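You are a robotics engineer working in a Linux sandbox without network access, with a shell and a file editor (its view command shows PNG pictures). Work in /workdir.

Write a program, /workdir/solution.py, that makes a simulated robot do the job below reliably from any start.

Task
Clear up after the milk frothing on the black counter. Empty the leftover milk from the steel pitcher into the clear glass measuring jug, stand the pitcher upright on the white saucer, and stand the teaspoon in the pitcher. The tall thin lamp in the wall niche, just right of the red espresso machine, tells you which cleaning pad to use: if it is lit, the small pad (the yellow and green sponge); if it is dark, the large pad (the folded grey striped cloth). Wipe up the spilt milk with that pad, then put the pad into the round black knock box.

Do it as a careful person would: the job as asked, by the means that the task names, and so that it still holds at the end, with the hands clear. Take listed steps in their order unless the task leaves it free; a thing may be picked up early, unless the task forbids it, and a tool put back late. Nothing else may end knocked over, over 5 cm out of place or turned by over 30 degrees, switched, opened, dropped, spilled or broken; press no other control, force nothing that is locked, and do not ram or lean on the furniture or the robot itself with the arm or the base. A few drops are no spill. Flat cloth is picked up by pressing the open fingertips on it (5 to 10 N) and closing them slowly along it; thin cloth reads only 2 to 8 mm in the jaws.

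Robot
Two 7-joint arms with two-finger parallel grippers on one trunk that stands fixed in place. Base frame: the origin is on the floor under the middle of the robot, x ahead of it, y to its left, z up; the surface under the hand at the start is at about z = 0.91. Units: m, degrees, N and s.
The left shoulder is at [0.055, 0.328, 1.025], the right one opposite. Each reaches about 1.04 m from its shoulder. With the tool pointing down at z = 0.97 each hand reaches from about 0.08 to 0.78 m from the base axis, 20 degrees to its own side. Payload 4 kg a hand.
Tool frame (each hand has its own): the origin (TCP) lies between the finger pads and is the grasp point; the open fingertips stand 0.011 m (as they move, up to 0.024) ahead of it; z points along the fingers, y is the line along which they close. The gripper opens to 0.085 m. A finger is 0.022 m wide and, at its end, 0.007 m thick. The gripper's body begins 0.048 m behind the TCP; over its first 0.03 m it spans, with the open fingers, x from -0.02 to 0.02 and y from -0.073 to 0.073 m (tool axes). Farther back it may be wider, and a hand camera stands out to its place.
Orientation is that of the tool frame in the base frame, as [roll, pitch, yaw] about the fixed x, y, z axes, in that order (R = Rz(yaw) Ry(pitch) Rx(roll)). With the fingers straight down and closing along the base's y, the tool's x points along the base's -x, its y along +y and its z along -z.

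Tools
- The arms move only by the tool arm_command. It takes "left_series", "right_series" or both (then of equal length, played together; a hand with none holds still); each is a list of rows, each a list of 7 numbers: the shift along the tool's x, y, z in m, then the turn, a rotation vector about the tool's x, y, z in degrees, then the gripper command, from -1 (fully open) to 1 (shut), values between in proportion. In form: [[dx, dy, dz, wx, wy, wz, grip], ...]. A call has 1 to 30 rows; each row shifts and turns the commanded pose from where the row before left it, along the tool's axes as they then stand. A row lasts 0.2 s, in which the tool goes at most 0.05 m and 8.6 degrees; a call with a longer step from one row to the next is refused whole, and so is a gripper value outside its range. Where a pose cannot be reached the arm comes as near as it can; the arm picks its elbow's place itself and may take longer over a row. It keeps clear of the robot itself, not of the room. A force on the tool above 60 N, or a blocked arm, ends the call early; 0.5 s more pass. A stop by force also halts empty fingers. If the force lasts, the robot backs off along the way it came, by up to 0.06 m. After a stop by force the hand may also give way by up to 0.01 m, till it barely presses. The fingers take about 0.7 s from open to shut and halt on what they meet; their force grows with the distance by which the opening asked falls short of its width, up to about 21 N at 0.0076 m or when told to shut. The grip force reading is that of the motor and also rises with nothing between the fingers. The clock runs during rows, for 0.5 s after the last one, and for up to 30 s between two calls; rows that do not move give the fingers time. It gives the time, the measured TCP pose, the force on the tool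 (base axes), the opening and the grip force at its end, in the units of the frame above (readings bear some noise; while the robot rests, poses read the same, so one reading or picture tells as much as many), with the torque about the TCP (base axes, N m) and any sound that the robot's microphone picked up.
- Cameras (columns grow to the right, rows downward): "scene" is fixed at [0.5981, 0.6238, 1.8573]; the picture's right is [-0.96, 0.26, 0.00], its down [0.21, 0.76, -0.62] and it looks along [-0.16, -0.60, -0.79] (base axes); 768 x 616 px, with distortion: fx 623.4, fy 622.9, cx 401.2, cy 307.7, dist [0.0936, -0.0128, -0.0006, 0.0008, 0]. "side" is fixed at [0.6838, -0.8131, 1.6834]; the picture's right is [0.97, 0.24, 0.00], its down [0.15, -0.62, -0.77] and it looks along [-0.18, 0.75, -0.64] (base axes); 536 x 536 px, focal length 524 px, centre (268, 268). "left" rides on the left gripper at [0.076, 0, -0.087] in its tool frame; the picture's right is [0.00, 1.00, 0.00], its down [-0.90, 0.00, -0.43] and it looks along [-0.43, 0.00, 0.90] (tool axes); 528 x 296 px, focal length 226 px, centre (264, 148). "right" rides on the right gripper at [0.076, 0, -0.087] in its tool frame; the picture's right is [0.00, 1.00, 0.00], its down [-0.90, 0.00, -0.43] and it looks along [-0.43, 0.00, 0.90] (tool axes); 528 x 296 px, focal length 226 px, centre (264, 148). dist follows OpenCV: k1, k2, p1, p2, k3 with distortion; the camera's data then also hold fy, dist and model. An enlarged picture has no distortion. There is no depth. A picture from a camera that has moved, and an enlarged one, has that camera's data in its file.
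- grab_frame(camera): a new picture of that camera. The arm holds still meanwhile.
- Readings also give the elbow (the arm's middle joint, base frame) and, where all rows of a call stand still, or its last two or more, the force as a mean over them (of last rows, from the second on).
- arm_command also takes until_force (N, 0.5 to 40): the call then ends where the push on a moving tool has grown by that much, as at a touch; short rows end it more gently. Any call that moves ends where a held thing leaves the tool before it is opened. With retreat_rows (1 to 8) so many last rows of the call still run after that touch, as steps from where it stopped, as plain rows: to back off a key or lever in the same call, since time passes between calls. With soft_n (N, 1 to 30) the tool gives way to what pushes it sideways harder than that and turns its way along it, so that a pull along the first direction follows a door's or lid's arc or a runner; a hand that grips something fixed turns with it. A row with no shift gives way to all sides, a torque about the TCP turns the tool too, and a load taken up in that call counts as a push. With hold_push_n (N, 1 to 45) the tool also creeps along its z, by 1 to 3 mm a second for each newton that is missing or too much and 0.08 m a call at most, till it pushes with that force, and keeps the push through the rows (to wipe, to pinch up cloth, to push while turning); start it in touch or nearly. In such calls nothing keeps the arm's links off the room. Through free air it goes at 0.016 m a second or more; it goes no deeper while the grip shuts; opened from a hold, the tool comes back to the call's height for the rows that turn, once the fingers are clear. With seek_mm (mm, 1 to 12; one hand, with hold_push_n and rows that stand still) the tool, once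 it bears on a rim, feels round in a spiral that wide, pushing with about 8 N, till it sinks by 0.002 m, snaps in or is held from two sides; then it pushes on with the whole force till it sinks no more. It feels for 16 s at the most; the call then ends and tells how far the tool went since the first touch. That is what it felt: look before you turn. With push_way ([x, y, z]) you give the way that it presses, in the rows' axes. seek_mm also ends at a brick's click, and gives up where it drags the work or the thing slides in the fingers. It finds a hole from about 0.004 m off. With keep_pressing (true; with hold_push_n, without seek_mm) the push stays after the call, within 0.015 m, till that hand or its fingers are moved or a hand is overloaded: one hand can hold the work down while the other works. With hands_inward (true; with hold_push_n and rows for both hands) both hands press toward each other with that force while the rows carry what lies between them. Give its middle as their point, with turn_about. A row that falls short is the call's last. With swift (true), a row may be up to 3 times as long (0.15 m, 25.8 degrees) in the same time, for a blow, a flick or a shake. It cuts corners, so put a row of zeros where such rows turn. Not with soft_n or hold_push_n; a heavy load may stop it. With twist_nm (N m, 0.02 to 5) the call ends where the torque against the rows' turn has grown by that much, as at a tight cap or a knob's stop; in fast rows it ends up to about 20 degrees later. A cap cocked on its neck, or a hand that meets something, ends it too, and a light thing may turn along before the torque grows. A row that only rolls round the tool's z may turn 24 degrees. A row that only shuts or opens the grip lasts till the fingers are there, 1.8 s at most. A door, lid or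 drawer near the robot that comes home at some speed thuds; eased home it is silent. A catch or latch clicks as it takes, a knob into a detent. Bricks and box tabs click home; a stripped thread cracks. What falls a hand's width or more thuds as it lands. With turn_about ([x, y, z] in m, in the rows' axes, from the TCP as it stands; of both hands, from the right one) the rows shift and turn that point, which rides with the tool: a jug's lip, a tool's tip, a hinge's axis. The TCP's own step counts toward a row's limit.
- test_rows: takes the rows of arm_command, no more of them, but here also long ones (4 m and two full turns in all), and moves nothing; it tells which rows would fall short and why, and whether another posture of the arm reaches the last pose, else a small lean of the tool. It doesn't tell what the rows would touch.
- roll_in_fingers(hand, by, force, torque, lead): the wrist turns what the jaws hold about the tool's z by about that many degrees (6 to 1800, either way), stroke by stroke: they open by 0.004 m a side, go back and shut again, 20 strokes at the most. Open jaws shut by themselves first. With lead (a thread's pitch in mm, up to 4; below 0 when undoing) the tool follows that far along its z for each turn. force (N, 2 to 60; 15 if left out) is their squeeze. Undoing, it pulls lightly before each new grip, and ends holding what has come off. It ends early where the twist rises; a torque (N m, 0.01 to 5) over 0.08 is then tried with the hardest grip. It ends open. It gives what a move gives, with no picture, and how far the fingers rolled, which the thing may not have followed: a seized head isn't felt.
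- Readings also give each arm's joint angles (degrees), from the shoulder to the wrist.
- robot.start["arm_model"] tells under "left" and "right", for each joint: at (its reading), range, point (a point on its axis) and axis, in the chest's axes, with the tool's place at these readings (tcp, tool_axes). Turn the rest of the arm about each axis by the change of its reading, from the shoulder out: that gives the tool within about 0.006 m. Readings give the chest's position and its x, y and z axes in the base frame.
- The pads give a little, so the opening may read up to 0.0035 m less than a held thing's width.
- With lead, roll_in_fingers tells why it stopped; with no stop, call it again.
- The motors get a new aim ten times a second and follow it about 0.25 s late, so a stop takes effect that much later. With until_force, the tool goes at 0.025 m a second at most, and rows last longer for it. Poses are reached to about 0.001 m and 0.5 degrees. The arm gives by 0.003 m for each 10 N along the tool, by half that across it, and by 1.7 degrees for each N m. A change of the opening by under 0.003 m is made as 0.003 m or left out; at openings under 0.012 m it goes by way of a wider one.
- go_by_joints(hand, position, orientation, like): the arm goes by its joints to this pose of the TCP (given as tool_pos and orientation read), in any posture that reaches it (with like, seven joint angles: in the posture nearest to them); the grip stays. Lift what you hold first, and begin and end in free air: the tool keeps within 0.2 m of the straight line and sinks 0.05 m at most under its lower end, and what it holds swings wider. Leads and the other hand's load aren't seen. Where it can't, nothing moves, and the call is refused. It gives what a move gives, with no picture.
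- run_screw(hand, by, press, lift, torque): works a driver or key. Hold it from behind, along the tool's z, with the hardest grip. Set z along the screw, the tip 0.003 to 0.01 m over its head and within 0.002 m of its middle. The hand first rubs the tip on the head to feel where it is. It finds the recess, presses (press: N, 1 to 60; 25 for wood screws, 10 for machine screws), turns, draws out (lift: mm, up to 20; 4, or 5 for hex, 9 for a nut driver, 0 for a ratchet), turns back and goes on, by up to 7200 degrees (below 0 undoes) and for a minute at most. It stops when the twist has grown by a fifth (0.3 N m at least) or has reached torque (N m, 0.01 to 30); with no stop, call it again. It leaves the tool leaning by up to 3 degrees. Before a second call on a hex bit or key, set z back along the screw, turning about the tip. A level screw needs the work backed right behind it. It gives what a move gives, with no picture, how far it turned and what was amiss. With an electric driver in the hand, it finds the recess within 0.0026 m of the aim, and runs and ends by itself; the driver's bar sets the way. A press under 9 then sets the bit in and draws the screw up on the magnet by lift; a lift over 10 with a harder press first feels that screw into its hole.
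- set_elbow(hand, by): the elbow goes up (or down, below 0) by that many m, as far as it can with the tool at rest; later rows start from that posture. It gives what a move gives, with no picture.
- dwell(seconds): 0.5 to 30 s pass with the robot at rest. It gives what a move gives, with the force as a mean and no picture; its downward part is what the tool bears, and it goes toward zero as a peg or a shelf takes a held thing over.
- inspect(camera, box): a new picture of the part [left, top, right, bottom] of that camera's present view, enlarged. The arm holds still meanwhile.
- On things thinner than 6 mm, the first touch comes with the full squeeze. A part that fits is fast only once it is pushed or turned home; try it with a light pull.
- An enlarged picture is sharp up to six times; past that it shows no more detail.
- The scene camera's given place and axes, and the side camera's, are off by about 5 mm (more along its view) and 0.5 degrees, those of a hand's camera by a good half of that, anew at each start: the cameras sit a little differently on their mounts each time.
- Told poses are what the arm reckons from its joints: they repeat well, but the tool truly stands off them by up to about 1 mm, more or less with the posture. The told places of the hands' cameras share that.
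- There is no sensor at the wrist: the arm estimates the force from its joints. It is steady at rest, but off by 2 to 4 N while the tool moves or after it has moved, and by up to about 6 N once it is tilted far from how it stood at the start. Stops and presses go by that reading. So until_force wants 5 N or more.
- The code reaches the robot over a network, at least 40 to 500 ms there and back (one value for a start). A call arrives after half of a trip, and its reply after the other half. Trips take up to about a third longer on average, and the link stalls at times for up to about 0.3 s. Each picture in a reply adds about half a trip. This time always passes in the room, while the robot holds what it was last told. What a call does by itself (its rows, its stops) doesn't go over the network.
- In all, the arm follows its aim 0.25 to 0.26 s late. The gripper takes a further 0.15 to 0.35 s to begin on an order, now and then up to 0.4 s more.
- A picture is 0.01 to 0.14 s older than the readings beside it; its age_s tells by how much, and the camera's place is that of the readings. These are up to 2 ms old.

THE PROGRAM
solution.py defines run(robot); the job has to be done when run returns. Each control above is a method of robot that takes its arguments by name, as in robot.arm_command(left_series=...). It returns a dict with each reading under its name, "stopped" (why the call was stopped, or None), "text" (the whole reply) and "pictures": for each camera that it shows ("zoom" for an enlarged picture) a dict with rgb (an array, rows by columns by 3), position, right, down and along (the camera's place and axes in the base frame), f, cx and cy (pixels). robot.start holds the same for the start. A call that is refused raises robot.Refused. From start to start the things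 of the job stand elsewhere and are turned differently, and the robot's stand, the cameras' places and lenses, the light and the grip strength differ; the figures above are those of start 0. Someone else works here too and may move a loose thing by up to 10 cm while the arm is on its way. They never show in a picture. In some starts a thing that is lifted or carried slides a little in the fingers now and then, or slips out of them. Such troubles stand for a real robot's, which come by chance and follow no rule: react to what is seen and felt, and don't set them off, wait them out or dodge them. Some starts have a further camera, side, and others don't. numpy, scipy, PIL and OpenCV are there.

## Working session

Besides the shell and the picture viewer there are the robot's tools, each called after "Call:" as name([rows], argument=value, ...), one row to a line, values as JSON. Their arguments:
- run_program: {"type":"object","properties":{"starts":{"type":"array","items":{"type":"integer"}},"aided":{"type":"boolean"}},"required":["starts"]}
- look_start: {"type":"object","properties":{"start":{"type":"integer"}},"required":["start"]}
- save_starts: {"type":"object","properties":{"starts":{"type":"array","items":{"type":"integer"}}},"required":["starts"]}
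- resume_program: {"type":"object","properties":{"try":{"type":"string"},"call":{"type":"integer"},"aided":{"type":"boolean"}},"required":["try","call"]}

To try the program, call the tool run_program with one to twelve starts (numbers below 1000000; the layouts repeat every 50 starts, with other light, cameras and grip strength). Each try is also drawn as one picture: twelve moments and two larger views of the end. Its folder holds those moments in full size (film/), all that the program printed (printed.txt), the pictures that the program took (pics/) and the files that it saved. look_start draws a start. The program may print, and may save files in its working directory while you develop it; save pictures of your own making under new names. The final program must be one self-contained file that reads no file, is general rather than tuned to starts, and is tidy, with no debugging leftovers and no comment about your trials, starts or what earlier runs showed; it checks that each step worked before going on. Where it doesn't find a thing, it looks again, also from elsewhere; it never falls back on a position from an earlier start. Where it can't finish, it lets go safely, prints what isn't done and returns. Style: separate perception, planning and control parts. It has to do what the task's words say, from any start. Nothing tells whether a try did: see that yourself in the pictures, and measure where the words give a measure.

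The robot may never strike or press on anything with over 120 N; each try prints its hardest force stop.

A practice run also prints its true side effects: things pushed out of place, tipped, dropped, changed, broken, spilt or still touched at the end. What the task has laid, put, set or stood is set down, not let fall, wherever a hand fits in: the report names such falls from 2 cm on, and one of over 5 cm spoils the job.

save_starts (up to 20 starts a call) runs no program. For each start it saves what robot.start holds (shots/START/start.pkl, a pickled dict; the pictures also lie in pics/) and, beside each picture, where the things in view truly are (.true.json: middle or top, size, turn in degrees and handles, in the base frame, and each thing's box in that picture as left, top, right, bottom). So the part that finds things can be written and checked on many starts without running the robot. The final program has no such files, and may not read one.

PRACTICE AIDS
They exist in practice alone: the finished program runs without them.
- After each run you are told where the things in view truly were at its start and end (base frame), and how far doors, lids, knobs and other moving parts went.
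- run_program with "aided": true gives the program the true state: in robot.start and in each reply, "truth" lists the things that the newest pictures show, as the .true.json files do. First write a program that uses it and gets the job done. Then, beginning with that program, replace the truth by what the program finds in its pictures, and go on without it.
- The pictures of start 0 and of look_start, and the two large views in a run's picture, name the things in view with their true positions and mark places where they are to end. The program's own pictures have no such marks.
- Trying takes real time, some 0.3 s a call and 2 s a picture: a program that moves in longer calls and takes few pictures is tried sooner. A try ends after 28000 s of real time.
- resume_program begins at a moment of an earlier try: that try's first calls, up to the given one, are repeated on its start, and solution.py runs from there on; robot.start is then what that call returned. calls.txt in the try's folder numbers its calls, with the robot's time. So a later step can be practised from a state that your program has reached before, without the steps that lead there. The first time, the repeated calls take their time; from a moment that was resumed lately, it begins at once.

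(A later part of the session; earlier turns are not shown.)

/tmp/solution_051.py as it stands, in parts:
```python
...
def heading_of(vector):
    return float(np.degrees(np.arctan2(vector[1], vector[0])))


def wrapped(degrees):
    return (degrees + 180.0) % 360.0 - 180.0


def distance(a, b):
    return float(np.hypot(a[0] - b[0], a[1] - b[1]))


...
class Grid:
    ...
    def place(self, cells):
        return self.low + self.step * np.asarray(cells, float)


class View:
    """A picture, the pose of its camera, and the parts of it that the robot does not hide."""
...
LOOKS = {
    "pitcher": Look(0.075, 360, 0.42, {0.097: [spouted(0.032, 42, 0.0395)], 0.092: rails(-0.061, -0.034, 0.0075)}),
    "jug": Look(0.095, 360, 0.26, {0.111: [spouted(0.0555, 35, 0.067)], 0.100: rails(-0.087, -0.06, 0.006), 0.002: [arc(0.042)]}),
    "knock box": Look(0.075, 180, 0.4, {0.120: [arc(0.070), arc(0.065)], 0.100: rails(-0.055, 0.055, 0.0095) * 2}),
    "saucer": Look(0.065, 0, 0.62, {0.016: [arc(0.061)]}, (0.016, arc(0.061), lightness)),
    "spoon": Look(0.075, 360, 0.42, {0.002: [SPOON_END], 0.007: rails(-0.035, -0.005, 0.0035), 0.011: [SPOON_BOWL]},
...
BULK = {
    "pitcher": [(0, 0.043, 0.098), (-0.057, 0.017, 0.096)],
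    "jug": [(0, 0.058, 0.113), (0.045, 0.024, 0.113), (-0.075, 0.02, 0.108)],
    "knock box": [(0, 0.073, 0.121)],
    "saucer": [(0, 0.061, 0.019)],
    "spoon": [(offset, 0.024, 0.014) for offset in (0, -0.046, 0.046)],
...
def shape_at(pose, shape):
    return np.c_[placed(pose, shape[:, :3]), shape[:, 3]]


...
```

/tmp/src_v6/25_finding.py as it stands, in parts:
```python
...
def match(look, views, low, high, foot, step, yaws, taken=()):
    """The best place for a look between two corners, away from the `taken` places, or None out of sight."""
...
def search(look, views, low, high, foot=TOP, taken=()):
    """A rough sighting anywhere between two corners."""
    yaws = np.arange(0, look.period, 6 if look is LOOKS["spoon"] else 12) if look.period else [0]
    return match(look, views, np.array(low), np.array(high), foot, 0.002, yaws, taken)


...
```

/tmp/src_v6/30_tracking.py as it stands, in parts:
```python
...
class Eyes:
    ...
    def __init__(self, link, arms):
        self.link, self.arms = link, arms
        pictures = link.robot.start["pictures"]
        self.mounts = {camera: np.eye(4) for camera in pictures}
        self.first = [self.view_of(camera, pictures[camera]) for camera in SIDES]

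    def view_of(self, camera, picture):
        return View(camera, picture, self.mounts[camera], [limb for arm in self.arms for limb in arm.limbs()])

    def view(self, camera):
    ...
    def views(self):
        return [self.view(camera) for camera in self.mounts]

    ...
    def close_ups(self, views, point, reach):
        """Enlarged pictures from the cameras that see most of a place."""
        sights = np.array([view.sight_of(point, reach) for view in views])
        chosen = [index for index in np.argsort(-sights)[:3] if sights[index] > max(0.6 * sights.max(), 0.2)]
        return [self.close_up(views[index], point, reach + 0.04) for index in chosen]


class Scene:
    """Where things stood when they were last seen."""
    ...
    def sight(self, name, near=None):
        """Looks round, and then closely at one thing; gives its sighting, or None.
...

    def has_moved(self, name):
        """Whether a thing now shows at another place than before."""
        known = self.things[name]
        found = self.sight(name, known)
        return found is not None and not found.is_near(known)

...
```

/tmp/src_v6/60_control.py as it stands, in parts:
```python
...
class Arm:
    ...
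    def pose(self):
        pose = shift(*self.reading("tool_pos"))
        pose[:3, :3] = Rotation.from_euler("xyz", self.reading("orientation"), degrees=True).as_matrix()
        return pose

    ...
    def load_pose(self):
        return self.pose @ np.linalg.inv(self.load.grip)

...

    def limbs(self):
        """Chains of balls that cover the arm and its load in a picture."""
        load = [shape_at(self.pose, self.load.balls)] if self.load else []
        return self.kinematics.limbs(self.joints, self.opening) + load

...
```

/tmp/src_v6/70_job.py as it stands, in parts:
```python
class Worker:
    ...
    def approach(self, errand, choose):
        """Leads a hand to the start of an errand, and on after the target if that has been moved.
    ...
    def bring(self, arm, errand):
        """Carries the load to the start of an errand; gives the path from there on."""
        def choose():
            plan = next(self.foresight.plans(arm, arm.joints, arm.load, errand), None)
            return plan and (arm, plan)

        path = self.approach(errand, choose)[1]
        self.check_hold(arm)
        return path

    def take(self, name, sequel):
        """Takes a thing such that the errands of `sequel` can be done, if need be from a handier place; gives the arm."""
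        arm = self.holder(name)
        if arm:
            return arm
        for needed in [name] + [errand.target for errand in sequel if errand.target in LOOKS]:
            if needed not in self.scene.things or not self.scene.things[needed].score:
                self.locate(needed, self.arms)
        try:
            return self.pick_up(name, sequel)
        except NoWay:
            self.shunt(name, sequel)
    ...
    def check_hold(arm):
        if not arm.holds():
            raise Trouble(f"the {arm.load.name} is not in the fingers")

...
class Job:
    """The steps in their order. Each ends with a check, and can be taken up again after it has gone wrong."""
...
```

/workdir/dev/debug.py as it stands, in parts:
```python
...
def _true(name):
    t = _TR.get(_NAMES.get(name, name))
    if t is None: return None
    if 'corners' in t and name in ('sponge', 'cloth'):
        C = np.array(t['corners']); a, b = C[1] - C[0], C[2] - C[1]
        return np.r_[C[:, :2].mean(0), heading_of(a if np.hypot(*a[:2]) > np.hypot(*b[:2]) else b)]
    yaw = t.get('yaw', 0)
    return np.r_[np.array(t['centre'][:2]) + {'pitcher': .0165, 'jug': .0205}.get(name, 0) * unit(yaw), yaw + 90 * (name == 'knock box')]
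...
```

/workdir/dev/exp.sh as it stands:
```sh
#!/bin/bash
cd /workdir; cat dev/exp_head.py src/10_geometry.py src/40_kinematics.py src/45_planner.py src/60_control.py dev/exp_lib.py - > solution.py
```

Call:
resume_program(try="052_start878439", call=40, aided=true)

```text
start 878439: the program ran to its end; ended at 85 s after 1 calls; force stops 0; side effects: pitcher is still touched; sponge was laid on the spill, not wiped over it; picture: runs/054_start878439/film.png
truly, at the start (base frame, m): milk pitcher middle [0.492, -0.238, 0.958], turned 83.0 degrees; measuring jug middle [0.653, -0.07, 0.966], turned -11.0 degrees; saucer middle [0.644, -0.338, 0.919], turned 160.0 degrees; teaspoon middle [0.311, -0.195, 0.917], turned -157.0 degrees; sponge middle [0.314, 0.335, 0.926]; knock box middle [0.608, 0.433, 0.97], turned 44.0 degrees
truly, at the end (base frame, m): milk pitcher middle [0.624, -0.122, 1.11], turned 19.0 degrees; measuring jug middle [0.653, -0.07, 0.966], turned -11.0 degrees; saucer middle [0.644, -0.338, 0.919], turned 160.0 degrees; teaspoon middle [0.311, -0.195, 0.917], turned -157.0 degrees; sponge middle [0.314, 0.335, 0.926]; knock box middle [0.608, 0.433, 0.97], turned 44.0 degrees; tamper middle [0.815, -0.179, 0.958], turned -90.0 degrees; tasting glass middle [0.836, -0.066, 0.94], turned -90.0 degrees; wall television button middle [0.707, -0.499, 1.431], slid to -0.0 (shut 0.0, open 0.002); tamper middle [0.822, 0.035, 0.956], turned -90.0 degrees; tasting glass middle [0.852, -0.341, 0.94], turned -90.0 degrees
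truly, parts that move: wall television button slides from 0 (shut) to 2 (open) mm: -0 at the start, -0 to -0 on the way, -0 at the end
o 0.0056 20.6 [0.625, -0.122, 1.109] yaw 19.0 tilt 4 tool in pitcher [-0.0531  0.0057  0.0223] hd -82.5 dsc 30
```

Call:
resume_program(try="052_start878439", call=68, aided=true)

```text
start 878439: the program ran to its end; ended at 132 s after 1 calls; force stops 0; side effects: pitcher is still touched; sponge was laid on the spill, not wiped over it; picture: runs/055_start878439/film.png
truly, at the start (base frame, m): milk pitcher middle [0.492, -0.238, 0.958], turned 83.0 degrees; measuring jug middle [0.653, -0.07, 0.966], turned -11.0 degrees; saucer middle [0.644, -0.338, 0.919], turned 160.0 degrees; teaspoon middle [0.311, -0.195, 0.917], turned -157.0 degrees; sponge middle [0.314, 0.335, 0.926]; knock box middle [0.608, 0.433, 0.97], turned 44.0 degrees
truly, at the end (base frame, m): milk pitcher middle [0.626, -0.355, 1.093], turned -10.0 degrees; measuring jug middle [0.653, -0.07, 0.966], turned -10.0 degrees; saucer middle [0.644, -0.338, 0.919], turned 160.0 degrees; teaspoon middle [0.311, -0.195, 0.917], turned -157.0 degrees; sponge middle [0.314, 0.335, 0.926]; knock box middle [0.608, 0.433, 0.97], turned 44.0 degrees; tasting glass middle [0.852, -0.341, 0.94], turned -90.0 degrees; tamper middle [0.815, -0.179, 0.958], turned -90.0 degrees; tamper middle [0.818, -0.518, 0.958], turned -90.0 degrees; wall television button middle [0.707, -0.499, 1.431], slid to -0.0 (shut 0.0, open 0.002); tasting glass middle [0.836, -0.066, 0.94], turned -90.0 degrees
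truly, parts that move: wall television button slides from 0 (shut) to 2 (open) mm: -0 at the start, -0 to -0 on the way, -0 at the end
o 0.0056 20.4 [0.626, -0.355, 1.093] yaw -10.0 tilt 3 tool in pitcher [-0.0521  0.0063  0.0218] hd -83.5 dsc 30
```

Call:
resume_program(try="052_start878439", call=146, aided=true)

```text
start 878439: the program ran to its end; ended at 254 s after 1 calls; force stops 0; side effects: sponge was laid on the spill, not wiped over it; picture: runs/056_start878439/film.png
truly, at the start (base frame, m): milk pitcher middle [0.492, -0.238, 0.958], turned 83.0 degrees; measuring jug middle [0.653, -0.07, 0.966], turned -11.0 degrees; saucer middle [0.644, -0.338, 0.919], turned 160.0 degrees; teaspoon middle [0.311, -0.195, 0.917], turned -157.0 degrees; sponge middle [0.314, 0.335, 0.926]; knock box middle [0.608, 0.433, 0.97], turned 44.0 degrees
truly, at the end (base frame, m): milk pitcher middle [0.627, -0.352, 0.973], turned -8.0 degrees; measuring jug middle [0.653, -0.07, 0.966], turned -10.0 degrees; saucer middle [0.644, -0.338, 0.919], turned 161.0 degrees; teaspoon middle [0.653, -0.357, 0.992], turned 114.0 degrees; sponge middle [0.314, 0.335, 0.926]; knock box middle [0.608, 0.433, 0.97], turned 44.0 degrees; wall television button middle [0.707, -0.499, 1.431], slid to -0.0 (shut 0.0, open 0.002); right steam knob middle [0.611, 0.688, 1.346], turned to -0.0 degrees (shut 0.0, open 120.0); right steam arm middle [0.664, 0.633, 1.205], turned to 0.0 degrees (shut 0.0, open 100.0); bar cloth middle [0.379, 0.481, 0.913], its own corners [[0.327, 0.525, 0.911], [0.325, 0.519, 0.913], [0.326, 0.518, 0.914], [0.329, 0.522, 0.917]], 28% lying open
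truly, parts that move: wall television button slides from 0 (shut) to 2 (open) mm: -0 at the start, -0 to -0 on the way, -0 at the end; right steam knob turns from 0 (shut) to 120 (open) degrees: -0 at the start, -0 to -0 on the way, -0 at the end; right steam arm turns from 0 (shut) to 100 (open) degrees: 0 at the start, 0 to 0 on the way, 0 at the end
o 0.0851 0.1 [0.627, -0.352, 0.973] yaw -8.0 tilt 6 tool in pitcher [-0.3251  0.6828  0.3567] hd -7.2 dsc 45
```

```bash
cd /workdir && dev/build.sh && cmp solution.py /tmp/solution_051.py && echo restored; sed -n 1,186p src/25_finding.py
```

```text
1910 solution.py
restored
# ---------------------------------------------------------------- perception: finding things

def oblong(length, width):
    return np.array([(1, 1), (-1, 1), (-1, -1), (1, -1), (1, 1)]) * (length / 2, width / 2)


def spouted(radius, spread, tip):
    return np.vstack([(tip, 0), arc(radius, spread, 360 - spread), (tip, 0)])


def rails(start, end, half_width):
    return [np.array([(start, side * half_width), (end, side * half_width)]) for side in (1, -1)]


def redness(rgb, _):
    return 1.0 * (rgb[..., 0] > 0.2) * (rgb[..., 1] < 0.25 * rgb[..., 0])


def greenness(rgb, _):
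    return np.clip(((rgb[..., 1] - np.maximum(rgb[..., 0], rgb[..., 2])) / (rgb[..., 1] + 0.03) - 0.12) / 0.12, 0, 1)


def yellowness(rgb, _):
    red, green, blue = np.moveaxis(rgb, -1, 0)
    return np.clip(((green - blue) / (green + 0.1) - 0.3) / 0.1, 0, 1) * (red > green) * (red < 1.6 * green)


def lightness(rgb, counter_level):
    return np.clip((rgb.max(-1) / counter_level - 1.4) / 1.2, 0, 1)


def whiteness(rgb, counter_level):
    return np.clip(rgb.min(-1) / counter_level - 2.2, 0, 1)


@dataclass
class Look:
    """A thing as seen from above, in its own axes.

    `edges` are outlines by their height over its foot; `face` is a height, an outline and the tints it may have.
    It looks the same again after `period` degrees, and is believed from the score `enough` on.
    """
    size: float
    period: int
    enough: float
    edges: dict
    face: tuple = ()


SPOON_END = np.array([(-0.035, 0.0045), (-0.069, 0.005), (-0.069, -0.005), (-0.035, -0.0045)])
SPOON_BOWL = np.vstack([(-0.005, -0.0025), (0.022, -0.0025), arc((0.023, 0.0145), -170, 170, (0.046, 0)), (0.022, 0.0025), (-0.005, 0.0025)])
LOOKS = {
    "pitcher": Look(0.075, 360, 0.42, {0.097: [spouted(0.032, 42, 0.0395)], 0.092: rails(-0.061, -0.034, 0.0075)}),
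    "jug": Look(0.095, 360, 0.26, {0.111: [spouted(0.0555, 35, 0.067)], 0.100: rails(-0.087, -0.06, 0.006), 0.002: [arc(0.042)]}),
    "knock box": Look(0.075, 180, 0.4, {0.120: [arc(0.070), arc(0.065)], 0.100: rails(-0.055, 0.055, 0.0095) * 2}),
    "saucer": Look(0.065, 0, 0.62, {0.016: [arc(0.061)]}, (0.016, arc(0.061), lightness)),
    "spoon": Look(0.075, 360, 0.42, {0.002: [SPOON_END], 0.007: rails(-0.035, -0.005, 0.0035), 0.011: [SPOON_BOWL]},
                  (0.007, np.vstack([SPOON_END, SPOON_BOWL]), lightness)),
    "sponge": Look(0.06, 180, 0.45, {0.029: [oblong(0.093, 0.063)]}, (0.029, oblong(0.093, 0.063), greenness, yellowness)),
    "cloth": Look(0.075, 180, 0.4, {0.008: [oblong(0.11, 0.087)]}, (0.008, oblong(0.11, 0.087), lightness)),
}
PAD_TINTS = {"sponge": yellowness, "cloth": lightness}

# Upright cylinders round each standing thing: offset along its own x axis, radius and height.
BULK = {
    "pitcher": [(0, 0.043, 0.098), (-0.057, 0.017, 0.096)],
    "jug": [(0, 0.058, 0.113), (0.045, 0.024, 0.113), (-0.075, 0.02, 0.108)],
    "knock box": [(0, 0.073, 0.121)],
    "saucer": [(0, 0.061, 0.019)],
    "spoon": [(offset, 0.024, 0.014) for offset in (0, -0.046, 0.046)],
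    "sponge": [(offset, 0.042, 0.031) for offset in (-0.018, 0.018)],
    "cloth": [(offset, 0.062, 0.015) for offset in (-0.015, 0.015)],
}


@dataclass
class Sighting:
    """Where a thing stands: its foot's middle, the heading of its own x axis, and how well it matched."""
    place: np.ndarray
    yaw: float
    score: float

    @property
    def pose(self):
        return shift(*self.place) @ turn("z", self.yaw)

    def is_near(self, other):
        return other is not None and distance(self.place, other.place) < 0.012

    def agrees_with(self, other, look):
        turned = look.period and abs(wrapped((self.yaw - other.yaw) * 360 / look.period)) * look.period / 360
        return self.is_near(other) and turned < 20


def edge_field(rgb, seen):
    """How clearly, and in which direction, an edge runs through each cell; doubled angles make it two-sided."""
    smooth = cv2.GaussianBlur(np.sqrt(rgb), (0, 0), 0.7)
    dx, dy = cv2.Sobel(smooth, -1, 1, 0), cv2.Sobel(smooth, -1, 0, 1)
    xx, yy, xy = (cv2.transform(product, np.ones((1, 3))) for product in (dx * dx, dy * dy, dx * dy))
    return np.dstack([yy - xx, -2 * xy]) / (xx + yy + 6 * np.median((xx + yy)[seen]) + 1e-5)[..., None]


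def fused(views, grid, height, measure):
    """The mean of a measure over the views that see each cell of a level plane."""
    points, total, count = grid.points(height), 0.0, 0
    for view in views:
        rgb, seen = view.sample(points, grid.step)
        if seen.any():
            total, count = total + measure(view, rgb, seen) * seen[..., None], count + seen[..., None]
    return np.float32(total / np.maximum(count, min(len(views), 1.5))) if np.any(count) else None


def tinted(views, grid, height, tint):
    """How much of a tint the views show in each cell of a level plane; None out of sight."""
    layer = fused(views, grid, height, lambda view, rgb, _: tint(rgb, view.counter_level)[..., None])
    return None if layer is None else layer[..., 0]


def tint_share(views, tint, centre, radius):
    """The largest share of a level disc that one of the views shows in a tint."""
    grid = Grid.around(centre, radius, 0.002)
    disc = np.hypot(grid.x - centre[0], grid.y - centre[1]) <= radius
    layers = [tinted([view], grid, centre[2], tint) for view in views]
    return max((layer[disc].mean() for layer in layers if layer is not None), default=0.0)


def templates(look, yaw, step):
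    """The look drawn into cells at one heading, layer by layer; a perfect match scores 1."""
    half = int(look.size / step) + 3
    spin = turn("z", yaw)[:2, :2].T / step
    layers, length = [], 0.0
    for lines in look.edges.values():
        layer = np.zeros((2 * half + 1, 2 * half + 1, 2), np.float32)
        for line in lines:
            corners = line @ spin + half
            marks = np.r_[0, np.cumsum(np.linalg.norm(np.diff(corners, axis=0), axis=1))]
            dense = np.array([np.interp(np.arange(0, marks[-1], 0.25), marks, axis) for axis in corners.T]).T
            doubled = 2 * np.arctan2(*np.gradient(dense, axis=0).T[::-1])
            np.add.at(layer, tuple(np.rint(dense).astype(int).T[::-1]), np.c_[np.cos(doubled), np.sin(doubled)])
            length += len(dense)
        layers.append(layer)
    layers = [layer / length for layer in layers]
    if not look.face:
        return layers
    inside = np.zeros((2 * half + 1,) * 2, np.uint8)
    cv2.fillPoly(inside, [np.rint((look.face[1] @ spin + half) * 16).astype(np.int32)], 1, shift=4)
    band = cv2.dilate(inside, cv2.getStructuringElement(cv2.MORPH_ELLIPSE, (2 * int(0.012 / step) + 1,) * 2)) - inside
    return [0.5 * layer for layer in layers] + [np.float32(0.5 * inside / inside.sum() - 0.4 * band / band.sum())[..., None]]


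def match(look, views, low, high, foot, step, yaws, taken=()):
    """The best place for a look between two corners, away from the `taken` places, or None out of sight."""
    margin = (int(look.size / step) + 3) * step
    grid = Grid(np.subtract(low, margin), np.add(high, margin), step)
    edges = [fused(views, grid, foot + height, lambda _, rgb, seen: edge_field(rgb, seen)) for height in look.edges]
    faces = [tinted(views, grid, foot + look.face[0], tint) for tint in look.face[2:]]
    if any(layer is None for layer in edges + faces):
        return None
    edges, faces = ([cv2.GaussianBlur(layer, (0, 0), 0.6) for layer in layers] for layers in (edges, faces))
    peaks = []
    for yaw in yaws:
        drawn = templates(look, yaw, step)
        scores = sum(cv2.matchTemplate(layer, template, cv2.TM_CCORR) for layer, template in zip(edges, drawn))
        if faces:
            scores += np.max([cv2.matchTemplate(layer, drawn[-1], cv2.TM_CCORR) for layer in faces], axis=0)
        for place in taken:
            cv2.circle(scores, np.rint((np.array(place[:2]) - low) / step).astype(int).tolist(), int(0.06 / step), -1.0, -1)
        peaks.append(peak(scores))
    scores = np.array([score for _, score in peaks])
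    best = int(scores.argmax())
    yaw = np.interp(summit(scores, best), np.arange(len(yaws)), yaws)
    return Sighting(np.r_[low + step * peaks[best][0], foot], float(wrapped(yaw)), float(scores[best]))


def search(look, views, low, high, foot=TOP, taken=()):
    """A rough sighting anywhere between two corners."""
    yaws = np.arange(0, look.period, 6 if look is LOOKS["spoon"] else 12) if look.period else [0]
    return match(look, views, np.array(low), np.array(high), foot, 0.002, yaws, taken)


def refine(look, views, rough):
    """An exact sighting near a rough one."""
    yaws = rough.yaw + np.arange(-18, 19, 3) if look.period else [0]
    return match(look, views, rough.place[:2] - 0.01, rough.place[:2] + 0.01, rough.place[2], 0.001, yaws)
```

```bash
cd /workdir && cat > /tmp/hold.py <<'E'
import glob,re,sys,numpy as np
pat=r"  HOLD pitcher centre in own axes \[\s*(\S+)\s+(\S+)\s+(\S+)\] \{'yaw': (\S+), 'tilt': (\S+),"
out=[]
for f in sorted(glob.glob('/workdir/runs/%s_start*/log.txt'%sys.argv[1])):
    L=open(f).read().split('\n'); cur=None
    for i,l in enumerate(L):
        m=re.match(r'  PLAN (\w+) cost \S+ hd (\S+) dsc (\S+)',l)
        if m: d=m[3]
        m=re.match(pat,l)
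        if not m: continue
        if ' arm ' in L[i-1] and re.search(r' o 0\.0(2[0-7]|8)',L[i-2]):
            cur=[f.split('/')[-2],d,[]] if re.search(r' o 0\.02[0-7]',L[i-2]) else None
            if cur: out.append(cur)
        if cur: cur[2].append((int(float(m[2])),int(m[5])))
big=[o for o in out if max(abs(h[0]-o[2][0][0]) for h in o[2])>=4]
print(len(out),'holds;',len(big),'moved sideways by 4 mm or more (sideways mm, tilt):')
for o in (out if len(out)<15 else big): print(*o)
E
python3 /tmp/hold.py '0[2-4]*'; python3 /tmp/hold.py '051'; cat src/20_views.py | sed -n 1,120p
```

```text
71 holds; 7 moved sideways by 4 mm or more (sideways mm, tilt):
024_start6 10 [(5, 0), (5, 0), (4, 1), (-2, 0), (-2, 0), (-2, 1)]
026_start10 17 [(7, 0), (7, 1), (4, 2), (3, 1), (2, 3), (2, 3)]
026_start8 10 [(5, 0), (5, 0), (4, 0), (-3, 2), (-2, 2), (-1, 2)]
027_start33 24 [(9, 0), (8, 6), (9, 5), (3, 3), (6, 4), (6, 4)]
028_start456 10 [(5, 0), (5, 0), (2, 0), (2, 0), (2, 0), (1, 1)]
029_start55 10 [(3, 0), (3, 0), (3, 0), (3, 0), (3, 0), (3, 0), (-1, 1)]
030_start80 10 [(5, 0), (7, 0), (6, 0), (0, 2), (3, 3), (2, 3)]
6 holds; 0 moved sideways by 4 mm or more (sideways mm, tilt):
051_start16 10 [(-1, 0), (-1, 0), (-1, 0), (-1, 0), (-2, 0), (-2, 1)]
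051_start17 10 [(-3, 0), (-3, 0), (-3, 0), (-4, 0), (-4, 0), (-3, 1)]
051_start22 24 [(2, 0), (2, 0), (2, 0), (2, 0), (2, 0), (2, 1)]
051_start33 24 [(3, 0), (3, 0), (4, 0), (4, 0), (2, 1), (2, 1)]
051_start463592 10 [(3, 0), (3, 0), (5, 1), (5, 1), (6, 1), (5, 2)]
051_start57 30 [(-5, 0), (-4, 0), (-5, 0), (-5, 0), (-6, 0), (-5, 1)]
# ---------------------------------------------------------------- perception: pictures and cameras

class Grid:
    """Cells over a part of the counter; the columns run along x and the rows along y."""

    def __init__(self, low, high, step):
        self.low, self.step = np.array(low, float), step
        self.x, self.y = np.meshgrid(*(np.arange(a, b + step / 2, step) for a, b in zip(low, high)))

    @classmethod
    def around(cls, centre, reach, step):
        return cls(np.array(centre[:2]) - reach, np.array(centre[:2]) + reach, step)

    def points(self, height):
        return np.stack([self.x, self.y, np.full_like(self.x, height)], -1)

    def place(self, cells):
        return self.low + self.step * np.asarray(cells, float)


class View:
    """A picture, the pose of its camera, and the parts of it that the robot does not hide."""

    def __init__(self, camera, picture, mount, limbs):
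        self.camera, self.rgb = camera, picture["rgb"]
        self.told = shift(*picture["position"])
        axes = np.array([picture[name] for name in ("right", "down", "along")]).T
        self.told[:3, :3] = Rotation.from_matrix(axes).as_matrix()
        self.pose = self.told @ mount
        self.focal = np.array([picture["f"], picture.get("fy", picture["f"])])
        self.centre = np.array([picture["cx"], picture["cy"]])
        self.distortion = picture.get("dist", np.zeros(5))
        self.size = np.array(self.rgb.shape[1::-1])
        self.clear = self.sight_past(np.vstack([strung(limb) for limb in limbs]))

    def counter_level(self):
        """How bright the bare counter comes out."""
        rgb, seen = self.sample(Grid(*COUNTER, 0.01).points(TOP), 0.0)
        return max(float(np.percentile(rgb.max(-1)[seen], 35)), 0.04) if seen.any() else 0.2

    def project(self, points):
        """The pixels at which points appear, and their depths."""
        local = (np.asarray(points, float) - self.pose[:3, 3]) @ self.pose[:3, :3]
        depth = local[..., 2]
        x, y = (np.clip(local[..., axis] / np.maximum(depth, 0.01), -1.6, 1.6) for axis in (0, 1))
        if np.any(self.distortion):
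            k1, k2, p1, p2, k3 = self.distortion
            r2 = np.minimum(x * x + y * y, 2.0)
            radial = 1 + r2 * (k1 + r2 * (k2 + r2 * k3))
            x, y = x * radial + 2 * p1 * x * y + p2 * (r2 + 2 * x * x), y * radial + p1 * (r2 + 2 * y * y) + 2 * p2 * x * y
        return np.stack([x, y], -1) * self.focal + self.centre, depth

    def sight_past(self, balls):
        """The pixels whose lines of sight miss some balls."""
        lens = np.array([(self.focal[0], 0, self.centre[0]), (0, self.focal[1], self.centre[1]), (0, 0, 1)])
        pixels = Grid((2, 2), self.size - 2, 4).points(0)[..., :2]
        rays = cv2.undistortPoints(pixels.reshape(-1, 1, 2), lens, np.array(self.distortion, float))[:, 0]
        rays = np.c_[rays, np.ones(len(rays))] / np.sqrt(1 + np.square(rays).sum(1))[:, None]
        centres = (balls[:, :3] - self.pose[:3, 3]) @ self.pose[:3, :3]
        grazing = np.square(centres).sum(1) - np.square(1.1 * balls[:, 3])
        ahead = (centres[:, 2] > 0) & (grazing > 0)
        clear = (rays @ centres[ahead].T < np.sqrt(grazing[ahead])).all(1).reshape(pixels.shape[:2])
        return cv2.resize(clear.astype(np.uint8), self.size.tolist(), interpolation=cv2.INTER_NEAREST)

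    def without(self, cylinders):
        """The same view with upright cylinders (x, y, radius, top) hidden as well."""
        view = copy.copy(self)
        view.clear = self.clear.copy()
        for x, y, radius, top in cylinders:
            rims = [(*point, height) for point in arc(radius, centre=(x, y))[::3] for height in (TOP, top)]
            cv2.fillConvexPoly(view.clear, cv2.convexHull(self.project(rims)[0].astype(np.int32)), 0)
        return view

    def sample(self, points, step):
        """The colours at a grid of points that lie `step` apart, and where they are in sight."""
        pixels, depth = self.project(points)
        pixels = (pixels - 0.5).astype(np.float32)
        fineness = step * self.focal[0] / max(np.median(depth), 0.1)
        rgb = self.rgb.astype(np.float32) / 255
        if fineness > 1.2:
            rgb = cv2.GaussianBlur(rgb, (0, 0), 0.4 * fineness)
        seen = cv2.remap(self.clear, pixels, None, cv2.INTER_NEAREST) * (depth > 0.03)
        return cv2.remap(rgb, pixels, None, cv2.INTER_LINEAR, borderMode=cv2.BORDER_REPLICATE), seen > 0

    def sight_of(self, point, reach):
        """The share of a level disc round a point that is in sight."""
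        disc = Grid.around(point, reach, reach / 3).points(point[2])
        pixels, depth = self.project(disc)
        seen = cv2.remap(self.clear, pixels.astype(np.float32), None, cv2.INTER_NEAREST) * (depth > 0.03)
        return float(seen[np.linalg.norm(disc - point, axis=-1) <= reach].mean())

    def box_round(self, point, reach):
        """The part of the picture that shows a ball round a point, or None where that is most of it."""
        pixel, depth = self.project(point)
        half = max(self.focal[0] * reach / max(depth, 0.01), self.size.min() / 12) * self.size / self.size.min()
        if half[0] > 0.42 * self.size[0]:
            return None
        pixel = np.clip(pixel, half, self.size - half)
        return np.r_[pixel - half, pixel + half].clip(0, np.tile(self.size, 2)).tolist()


def strung(chain):
    """A chain of balls (rows of x, y, z and radius) with its gaps filled."""
    links = [np.linspace(a, b, 2 + int(2 * np.linalg.norm(b[:3] - a[:3]) / min(a[3], b[3]))) for a, b in zip(chain, chain[1:])]
    return np.vstack([chain, *links])


def counter_pattern(view, grid):
    """The counter's mottling as a view shows it from above, and where it shows."""
    rgb, seen = view.sample(grid.points(TOP), grid.step)
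    level = np.log(rgb[..., 0] + 0.5 * rgb[..., 1] + 0.05)
    pattern = cv2.GaussianBlur(level, (0, 0), 1.0) - cv2.GaussianBlur(level, (0, 0), 4.0)
    return np.tanh(pattern / 0.12), seen


def pattern_shifts(first, second, search, half=14):
    """Cells at which two views show the same piece of pattern, and by how many cells it lies apart in them."""
    (pattern, seen), (other, other_seen), found = first, second, []
    both = cv2.erode((seen & other_seen).astype(np.uint8), np.ones((2 * half + 1,) * 2, np.uint8))
```

```bash
cd /workdir && cp -r src /tmp/src_v7 && python3 - <<'E'
def sub(p,a,b):
    s=open(p).read(); assert s.count(a)==1,(p,a,s.count(a)); open(p,'w').write(s.replace(a,b))
T='src/30_tracking.py'
sub(T,'''        self.link, self.arms = link, arms
        pictures''','''        self.link, self.arms = link, arms
        self.hide_loads = True
        pictures''')
sub(T,'''    def view_of(self, camera, picture):
        return View(camera, picture, self.mounts[camera], [limb for arm in self.arms for limb in arm.limbs()])
''','''    def on_loads(self):
        """The same cameras, with what the hands hold left in sight."""
        eyes = copy.copy(self)
        eyes.hide_loads = False
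        return eyes

    def view_of(self, camera, picture):
        return View(camera, picture, self.mounts[camera], [limb for arm in self.arms for limb in arm.limbs(self.hide_loads)])
''')
sub(T,'''    def has_moved(self, name):''','''    def sight_held(self, name, pose):
        """Looks closely at a thing that a hand holds upright at about a pose; gives its sighting, or None."""
        eyes, look, foot = self.eyes.on_loads(), LOOKS[name], pose[:3, 3]
        close = eyes.close_ups(eyes.views(), foot + (0, 0, BULK[name][0][2]), BULK[name][0][1])
        yaws = heading_of(pose[:2, 0]) + np.arange(-32, 33, 4)
        found = match(look, close, foot[:2] - 0.035, foot[:2] + 0.035, foot[2], 0.001, yaws)
        return found if found and found.score >= 0.7 * look.enough else None

    def has_moved(self, name):''')
C='src/60_control.py'
sub(C,'''    def limbs(self):
        """Chains of balls that cover the arm and its load in a picture."""
        load = [shape_at(self.pose, self.load.balls)] if self.load else []''','''    def limbs(self, with_load=True):
        """Chains of balls that cover the arm and its load in a picture."""
        load = [shape_at(self.pose, self.load.balls)] if self.load and with_load else []''')
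J='src/70_job.py'
sub(J,'''        path = self.approach(errand, choose)[1]
        self.check_hold(arm)
        return path
''','''        path = self.approach(errand, choose)[1]
        self.check_hold(arm)
        if arm.load.name == "pitcher" and self.follow_slide(arm):
            path = self.approach(errand, choose)[1]
            self.check_hold(arm)
        return path

    def follow_slide(self, arm):
        """Looks whether the load has slid in the fingers, and if so notes how it is held now."""
        found = self.scene.sight_held(arm.load.name, arm.load_pose)
        if found is None or distance(found.place, arm.load_pose[:3, 3]) < 0.007:
            return False
        arm.load.grip = np.linalg.inv(found.pose) @ arm.pose
        return True
''')
E
cat > /tmp/held.py <<'E'


_sh = Scene.sight_held
def _held(self, name, pose):
    global match
    _m, got = match, []
    def match(look, views, *a):
        got.append((_m(look, views, *a), [v.camera for v in views])); return got[-1][0]
    r = _sh(self, name, pose); match = _m
    f, cams = got[0]; t = _true(name)
    if f and t is not None:
        print('HELD', 'ok' if r else 'NONE', 's%.2f' % f.score, cams, 'seen-belief', (1000 * (f.place - pose[:3, 3])[:2]).round(), round(wrapped(f.yaw - heading_of(pose[:2, 0]))),
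              'seen-true', (1000 * (f.place[:2] - t[:2])).round(), round(wrapped(f.yaw - t[2])), 'tilt', _TR['milk pitcher']['tilt'])
    return r
Scene.sight_held = _held
def stand_spoon(self):
    p, s = _true('pitcher'), _true('saucer'); print('STOOD off %.0f mm tilt' % (1000 * distance(p, s)), _TR['milk pitcher']['tilt'])
def wipe_up(self): pass
def bin_pad(self): pass
Job.stand_spoon, Job.wipe_up, Job.bin_pad = stand_spoon, wipe_up, bin_pad
E
dev/build.sh dev/debug.py /tmp/held.py; for s in 878439 6 8 456 80 33 10 57; do ls runs/*_start$s/pics/000_side.png 2>/dev/null | head -1; done; grep -n "def distance" -A3 src/10*
```

```text
2042 solution.py
runs/052_start878439/pics/000_side.png
runs/015_start6/pics/000_side.png
runs/015_start8/pics/000_side.png
runs/028_start456/pics/000_side.png
runs/030_start80/pics/000_side.png
runs/027_start33/pics/000_side.png
runs/026_start10/pics/000_side.png
runs/029_start57/pics/000_side.png
32:def distance(a, b):
33-    return float(np.hypot(a[0] - b[0], a[1] - b[1]))
34-
35-
```

Call:
run_program(starts=[878439,6,8,456,80,33,10], aided=true)

```text
start 878439: the program ran to its end; ended at 191 s after 122 calls; force stops 0; side effects: sponge was laid on the spill, not wiped over it; picture: runs/057_start878439/film.png
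truly, at the start (base frame, m): milk pitcher middle [0.492, -0.238, 0.958], turned 83.0 degrees; measuring jug middle [0.653, -0.07, 0.966], turned -11.0 degrees; saucer middle [0.644, -0.338, 0.919], turned 160.0 degrees; teaspoon middle [0.311, -0.195, 0.917], turned -157.0 degrees; sponge middle [0.314, 0.335, 0.926]; knock box middle [0.608, 0.433, 0.97], turned 44.0 degrees
truly, at the end (base frame, m): milk pitcher middle [0.629, -0.344, 0.972], turned 0.0 degrees; measuring jug middle [0.653, -0.07, 0.966], turned -11.0 degrees; saucer middle [0.644, -0.338, 0.919], turned 160.0 degrees; teaspoon middle [0.311, -0.195, 0.917], turned -157.0 degrees; sponge middle [0.314, 0.335, 0.926]; knock box middle [0.608, 0.433, 0.97], turned 44.0 degrees; wall television button middle [0.707, -0.499, 1.431], slid to -0.0 (shut 0.0, open 0.002); right steam knob middle [0.611, 0.688, 1.346], turned to -0.0 degrees (shut 0.0, open 120.0); right steam arm middle [0.664, 0.633, 1.205], turned to 0.0 degrees (shut 0.0, open 100.0); bar cloth middle [0.379, 0.481, 0.913], its own corners [[0.327, 0.525, 0.911], [0.325, 0.519, 0.913], [0.326, 0.518, 0.914], [0.329, 0.522, 0.917]], 28% lying open
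truly, parts that move: right steam arm turns from 0 (shut) to 100 (open) degrees: 0 at the start, 0 to 0 on the way, 0 at the end; right steam knob turns from 0 (shut) to 120 (open) degrees: -0 at the start, -0 to -0 on the way, -0 at the end; wall television button slides from 0 (shut) to 2 (open) mm: -0 at the start, -0 to -0 on the way, -0 at the end
HELD ok s0.55 ['right', 'scene', 'side'] seen-belief [  9. -19.] -14 seen-true [1. 5.] 0 tilt 4
HELD ok s0.62 ['side', 'scene', 'right'] seen-belief [2. 0.] 1 seen-true [4. 3.] 1 tilt 4
STOOD off 6 mm tilt 3
All done.

start 6: the program ran to its end; ended at 217 s after 116 calls; force stops 0; side effects: sponge was laid on the spill, not wiped over it; picture: runs/057_start6/film.png
truly, at the start (base frame, m): milk pitcher middle [0.597, -0.428, 0.958], turned -8.0 degrees; measuring jug middle [0.725, 0.058, 0.966], turned -133.0 degrees; saucer middle [0.674, -0.268, 0.919], turned 170.0 degrees; teaspoon middle [0.413, -0.128, 0.917], turned -13.0 degrees; sponge middle [0.336, 0.111, 0.926]; knock box middle [0.747, 0.377, 0.97], turned -170.0 degrees; bar cloth middle [0.429, 0.431, 0.913], its own corners [[0.377, 0.475, 0.911], [0.375, 0.469, 0.913], [0.376, 0.468, 0.914], [0.379, 0.472, 0.917]], 28% lying open; right steam arm middle [0.714, 0.583, 1.205], turned to 0.0 degrees (shut 0.0, open 100.0)
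truly, at the end (base frame, m): milk pitcher middle [0.682, -0.265, 0.971], turned -146.0 degrees; measuring jug middle [0.725, 0.058, 0.966], turned -133.0 degrees; saucer middle [0.673, -0.269, 0.919], turned 170.0 degrees; teaspoon middle [0.413, -0.128, 0.917], turned -13.0 degrees; sponge middle [0.336, 0.111, 0.926]; knock box middle [0.747, 0.377, 0.97], turned -170.0 degrees; right steam knob middle [0.661, 0.638, 1.346], turned to -0.0 degrees (shut 0.0, open 120.0); right steam arm middle [0.714, 0.583, 1.205], turned to 0.0 degrees (shut 0.0, open 100.0); bar cloth middle [0.429, 0.431, 0.913], its own corners [[0.377, 0.475, 0.911], [0.375, 0.469, 0.913], [0.376, 0.468, 0.914], [0.379, 0.472, 0.917]], 28% lying open
truly, parts that move: right steam arm turns from 0 (shut) to 100 (open) degrees: 0 at the start, 0 to 0 on the way, 0 at the end; right steam knob turns from 0 (shut) to 120 (open) degrees: -0 at the start, -0 to -0 on the way, -0 at the end
HELD ok s0.54 ['side', 'scene', 'left'] seen-belief [-5. -9.] -3 seen-true [-0. -0.] 0 tilt 0
HELD ok s0.52 ['right'] seen-belief [-1. -3.] 1 seen-true [-1. -2.] 0 tilt 0
STOOD off 7 mm tilt 3
All done.

start 8: the program ran to its end; ended at 204 s after 143 calls; force stops 0; side effects: sponge was laid on the spill, not wiped over it; picture: runs/057_start8/film.png
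truly, at the start (base frame, m): milk pitcher middle [0.387, -0.474, 0.958], turned -111.0 degrees; measuring jug middle [0.666, -0.225, 0.966], turned -167.0 degrees; saucer middle [0.662, -0.428, 0.919], turned 148.0 degrees; teaspoon middle [0.477, -0.128, 0.917], turned -129.0 degrees; sponge middle [0.562, 0.049, 0.926]; knock box middle [0.649, 0.375, 0.97], turned -170.0 degrees; bar cloth middle [0.379, 0.381, 0.913], its own corners [[0.327, 0.425, 0.911], [0.325, 0.419, 0.913], [0.326, 0.418, 0.914], [0.329, 0.422, 0.917]], 28% lying open; right steam arm middle [0.664, 0.533, 1.205], turned to 0.0 degrees (shut 0.0, open 100.0); right steam knob middle [0.611, 0.588, 1.346], turned to -0.0 degrees (shut 0.0, open 120.0)
truly, at the end (base frame, m): milk pitcher middle [0.642, -0.437, 0.973], turned 0.0 degrees; measuring jug middle [0.666, -0.225, 0.966], turned -167.0 degrees; saucer middle [0.662, -0.428, 0.919], turned 148.0 degrees; teaspoon middle [0.477, -0.128, 0.917], turned -129.0 degrees; sponge middle [0.562, 0.049, 0.926]; knock box middle [0.649, 0.375, 0.97], turned -170.0 degrees; right steam knob middle [0.611, 0.588, 1.346], turned to -0.0 degrees (shut 0.0, open 120.0); right steam arm middle [0.664, 0.533, 1.205], turned to 0.0 degrees (shut 0.0, open 100.0); wall television button middle [0.707, -0.599, 1.431], slid to -0.0 (shut 0.0, open 0.002); bar cloth middle [0.379, 0.381, 0.913], its own corners [[0.327, 0.425, 0.911], [0.325, 0.419, 0.913], [0.326, 0.418, 0.914], [0.329, 0.422, 0.917]], 28% lying open; right flush button middle [0.605, 0.758, 1.355], slid to -0.0 (shut 0.0, open 0.002)
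truly, parts that move: right steam arm turns from 0 (shut) to 100 (open) degrees: 0 at the start, 0 to 0 on the way, 0 at the end; right steam knob turns from 0 (shut) to 120 (open) degrees: -0 at the start, -0 to -0 on the way, -0 at the end; right flush button slides from 0 (shut) to 2 (open) mm: -0 at the start, -0 to -0 on the way, -0 at the end; wall television button slides from 0 (shut) to 2 (open) mm: -0 at the start, -0 to -0 on the way, -0 at the end
HELD ok s0.57 ['right', 'side'] seen-belief [ 2. -2.] 3 seen-true [-0. -2.] 1 tilt 1
HELD ok s0.34 ['scene', 'right'] seen-belief [10. 11.] 12 seen-true [6. 2.] -2 tilt 6
STOOD off 10 mm tilt 4
All done.

start 456: the program ran to its end; ended at 146 s after 115 calls; force stops 0; side effects: sponge was laid on the spill, not wiped over it; picture: runs/057_start456/film.png
truly, at the start (base frame, m): milk pitcher middle [0.597, -0.428, 0.958], turned -8.0 degrees; measuring jug middle [0.725, 0.058, 0.966], turned -133.0 degrees; saucer middle [0.674, -0.268, 0.919], turned 170.0 degrees; teaspoon middle [0.413, -0.128, 0.917], turned -13.0 degrees; sponge middle [0.336, 0.111, 0.926]; knock box middle [0.747, 0.377, 0.97], turned -170.0 degrees
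truly, at the end (base frame, m): milk pitcher middle [0.662, -0.265, 0.972], turned 2.0 degrees; measuring jug middle [0.725, 0.058, 0.966], turned -133.0 degrees; saucer middle [0.674, -0.268, 0.919], turned 170.0 degrees; teaspoon middle [0.413, -0.128, 0.917], turned -13.0 degrees; sponge middle [0.336, 0.111, 0.926]; knock box middle [0.747, 0.377, 0.97], turned -170.0 degrees; right steam knob middle [0.661, 0.638, 1.346], turned to -0.0 degrees (shut 0.0, open 120.0); right steam arm middle [0.714, 0.583, 1.205], turned to 0.0 degrees (shut 0.0, open 100.0); bar cloth middle [0.429, 0.431, 0.913], its own corners [[0.377, 0.475, 0.911], [0.375, 0.469, 0.913], [0.376, 0.468, 0.914], [0.379, 0.472, 0.917]], 28% lying open
truly, parts that move: right steam arm turns from 0 (shut) to 100 (open) degrees: 0 at the start, 0 to 0 on the way, 0 at the end; right steam knob turns from 0 (shut) to 120 (open) degrees: -0 at the start, -0 to -0 on the way, -0 at the end
HELD ok s0.55 ['left', 'scene', 'right'] seen-belief [-1. -0.] 0 seen-true [-0. -2.] -1 tilt 0
HELD ok s0.46 ['right', 'scene'] seen-belief [-2. -7.] -3 seen-true [-0. -3.] -1 tilt 1
STOOD off 6 mm tilt 2
All done.

start 80: the program ran to its end; ended at 153 s after 113 calls; force stops 0; side effects: sponge was laid on the spill, not wiped over it; picture: runs/057_start80/film.png
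truly, at the start (base frame, m): milk pitcher middle [0.338, -0.38, 0.958], turned -28.0 degrees; measuring jug middle [0.623, 0.011, 0.966], turned -81.0 degrees; saucer middle [0.555, -0.477, 0.919], turned 156.0 degrees; teaspoon middle [0.542, -0.25, 0.917], turned 46.0 degrees; sponge middle [0.44, 0.237, 0.926]; knock box middle [0.614, 0.441, 0.97], turned 41.0 degrees; bar cloth middle [0.379, 0.381, 0.913], its own corners [[0.327, 0.425, 0.911], [0.325, 0.419, 0.913], [0.326, 0.418, 0.914], [0.329, 0.422, 0.917]], 28% lying open; right steam arm middle [0.664, 0.533, 1.205], turned to 0.0 degrees (shut 0.0, open 100.0); right steam knob middle [0.611, 0.588, 1.346], turned to -0.0 degrees (shut 0.0, open 120.0)
truly, at the end (base frame, m): milk pitcher middle [0.533, -0.473, 0.973], turned -24.0 degrees; measuring jug middle [0.623, 0.011, 0.966], turned -81.0 degrees; saucer middle [0.555, -0.477, 0.919], turned 155.0 degrees; teaspoon middle [0.542, -0.25, 0.917], turned 46.0 degrees; sponge middle [0.44, 0.237, 0.926]; knock box middle [0.614, 0.441, 0.97], turned 41.0 degrees; right steam knob middle [0.611, 0.588, 1.346], turned to -0.0 degrees (shut 0.0, open 120.0); right steam arm middle [0.664, 0.533, 1.205], turned to 0.0 degrees (shut 0.0, open 100.0); wall television button middle [0.707, -0.599, 1.431], slid to -0.0 (shut 0.0, open 0.002); bar cloth middle [0.379, 0.381, 0.913], its own corners [[0.327, 0.425, 0.911], [0.325, 0.419, 0.913], [0.326, 0.418, 0.914], [0.329, 0.422, 0.917]], 28% lying open; right flush button middle [0.605, 0.758, 1.355], slid to -0.0 (shut 0.0, open 0.002)
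truly, parts that move: right steam arm turns from 0 (shut) to 100 (open) degrees: 0 at the start, 0 to 0 on the way, 0 at the end; right steam knob turns from 0 (shut) to 120 (open) degrees: -0 at the start, -0 to -0 on the way, -0 at the end; right flush button slides from 0 (shut) to 2 (open) mm: -0 at the start, -0 to -0 on the way, -0 at the end; wall television button slides from 0 (shut) to 2 (open) mm: -0 at the start, -0 to -0 on the way, -0 at the end
HELD ok s0.46 ['left', 'right', 'side'] seen-belief [-3. -1.] 1 seen-true [-1. -0.] 0 tilt 1
HELD ok s0.44 ['side', 'right', 'scene'] seen-belief [1. 3.] 9 seen-true [4. 1.] -1 tilt 5
STOOD off 7 mm tilt 3
All done.

start 33: the program ran to its end; ended at 179 s after 116 calls; force stops 0; side effects: sponge was laid on the spill, not wiped over it; picture: runs/057_start33/film.png
truly, at the start (base frame, m): milk pitcher middle [0.643, -0.255, 0.958], turned -156.0 degrees; measuring jug middle [0.59, 0.054, 0.966], turned -140.0 degrees; saucer middle [0.537, -0.431, 0.919], turned -35.0 degrees; teaspoon middle [0.353, -0.069, 0.917], turned -113.0 degrees; sponge middle [0.352, 0.221, 0.926]; knock box middle [0.556, 0.262, 0.97], turned -137.0 degrees
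truly, at the end (base frame, m): milk pitcher middle [0.553, -0.429, 0.972], turned 179.0 degrees; measuring jug middle [0.59, 0.054, 0.966], turned -140.0 degrees; saucer middle [0.537, -0.431, 0.919], turned -35.0 degrees; teaspoon middle [0.353, -0.069, 0.917], turned -113.0 degrees; sponge middle [0.352, 0.221, 0.926]; knock box middle [0.556, 0.262, 0.97], turned -137.0 degrees; right steam knob middle [0.611, 0.638, 1.346], turned to -0.0 degrees (shut 0.0, open 120.0); right steam arm middle [0.664, 0.583, 1.205], turned to 0.0 degrees (shut 0.0, open 100.0); wall television button middle [0.707, -0.549, 1.431], slid to -0.0 (shut 0.0, open 0.002); bar cloth middle [0.379, 0.431, 0.913], its own corners [[0.327, 0.475, 0.911], [0.325, 0.469, 0.913], [0.326, 0.468, 0.914], [0.329, 0.472, 0.917]], 28% lying open
truly, parts that move: right steam arm turns from 0 (shut) to 100 (open) degrees: 0 at the start, 0 to 0 on the way, 0 at the end; right steam knob turns from 0 (shut) to 120 (open) degrees: -0 at the start, -0 to -0 on the way, -0 at the end; wall television button slides from 0 (shut) to 2 (open) mm: -0 at the start, -0 to -0 on the way, -0 at the end
HELD ok s0.67 ['left', 'scene', 'side'] seen-belief [1. 4.] -2 seen-true [ 1. -1.] -1 tilt 0
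HELD ok s0.55 ['right', 'scene'] seen-belief [ 3. -9.] 4 seen-true [-0. -3.] 0 tilt 2
STOOD off 2 mm tilt 1
All done.

start 10: the program ran to its end; ended at 183 s after 121 calls; force stops 0; side effects: sponge was laid on the spill, not wiped over it; picture: runs/057_start10/film.png
truly, at the start (base frame, m): milk pitcher middle [0.559, -0.491, 0.958], turned -176.0 degrees; measuring jug middle [0.632, -0.064, 0.966], turned -2.0 degrees; saucer middle [0.743, -0.456, 0.919], turned 48.0 degrees; teaspoon middle [0.625, -0.186, 0.917], turned -156.0 degrees; sponge middle [0.333, 0.183, 0.926]; knock box middle [0.615, 0.199, 0.97], turned 172.0 degrees; bar cloth middle [0.429, 0.381, 0.913], its own corners [[0.377, 0.425, 0.911], [0.375, 0.419, 0.913], [0.376, 0.418, 0.914], [0.379, 0.422, 0.917]], 28% lying open; right steam arm middle [0.714, 0.533, 1.205], turned to 0.0 degrees (shut 0.0, open 100.0); right steam knob middle [0.661, 0.588, 1.346], turned to -0.0 degrees (shut 0.0, open 120.0)
truly, at the end (base frame, m): milk pitcher middle [0.755, -0.44, 0.972], turned -152.0 degrees; measuring jug middle [0.632, -0.064, 0.966], turned -3.0 degrees; saucer middle [0.743, -0.456, 0.919], turned 48.0 degrees; teaspoon middle [0.625, -0.186, 0.917], turned -156.0 degrees; sponge middle [0.333, 0.183, 0.926]; knock box middle [0.615, 0.199, 0.97], turned 172.0 degrees; right steam knob middle [0.661, 0.588, 1.346], turned to -0.0 degrees (shut 0.0, open 120.0); right steam arm middle [0.714, 0.533, 1.205], turned to 0.0 degrees (shut 0.0, open 100.0); bar cloth middle [0.429, 0.381, 0.913], its own corners [[0.377, 0.425, 0.911], [0.375, 0.419, 0.913], [0.376, 0.418, 0.914], [0.379, 0.422, 0.917]], 28% lying open; wall television button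 middle [0.757, -0.599, 1.431], slid to -0.0 (shut 0.0, open 0.002)
truly, parts that move: right steam arm turns from 0 (shut) to 100 (open) degrees: 0 at the start, 0 to 0 on the way, 0 at the end; right steam knob turns from 0 (shut) to 120 (open) degrees: -0 at the start, -0 to -0 on the way, -0 at the end; wall television button slides from 0 (shut) to 2 (open) mm: -0 at the start, -0 to -0 on the way, -0 at the end
HELD ok s0.59 ['left', 'scene', 'right'] seen-belief [4. 3.] 3 seen-true [1. 0.] 0 tilt 2
HELD ok s0.48 ['side', 'right'] seen-belief [  7. -11.] 11 seen-true [ 0. -6.] 1 tilt 6
STOOD off 9 mm tilt 3
All done.
```

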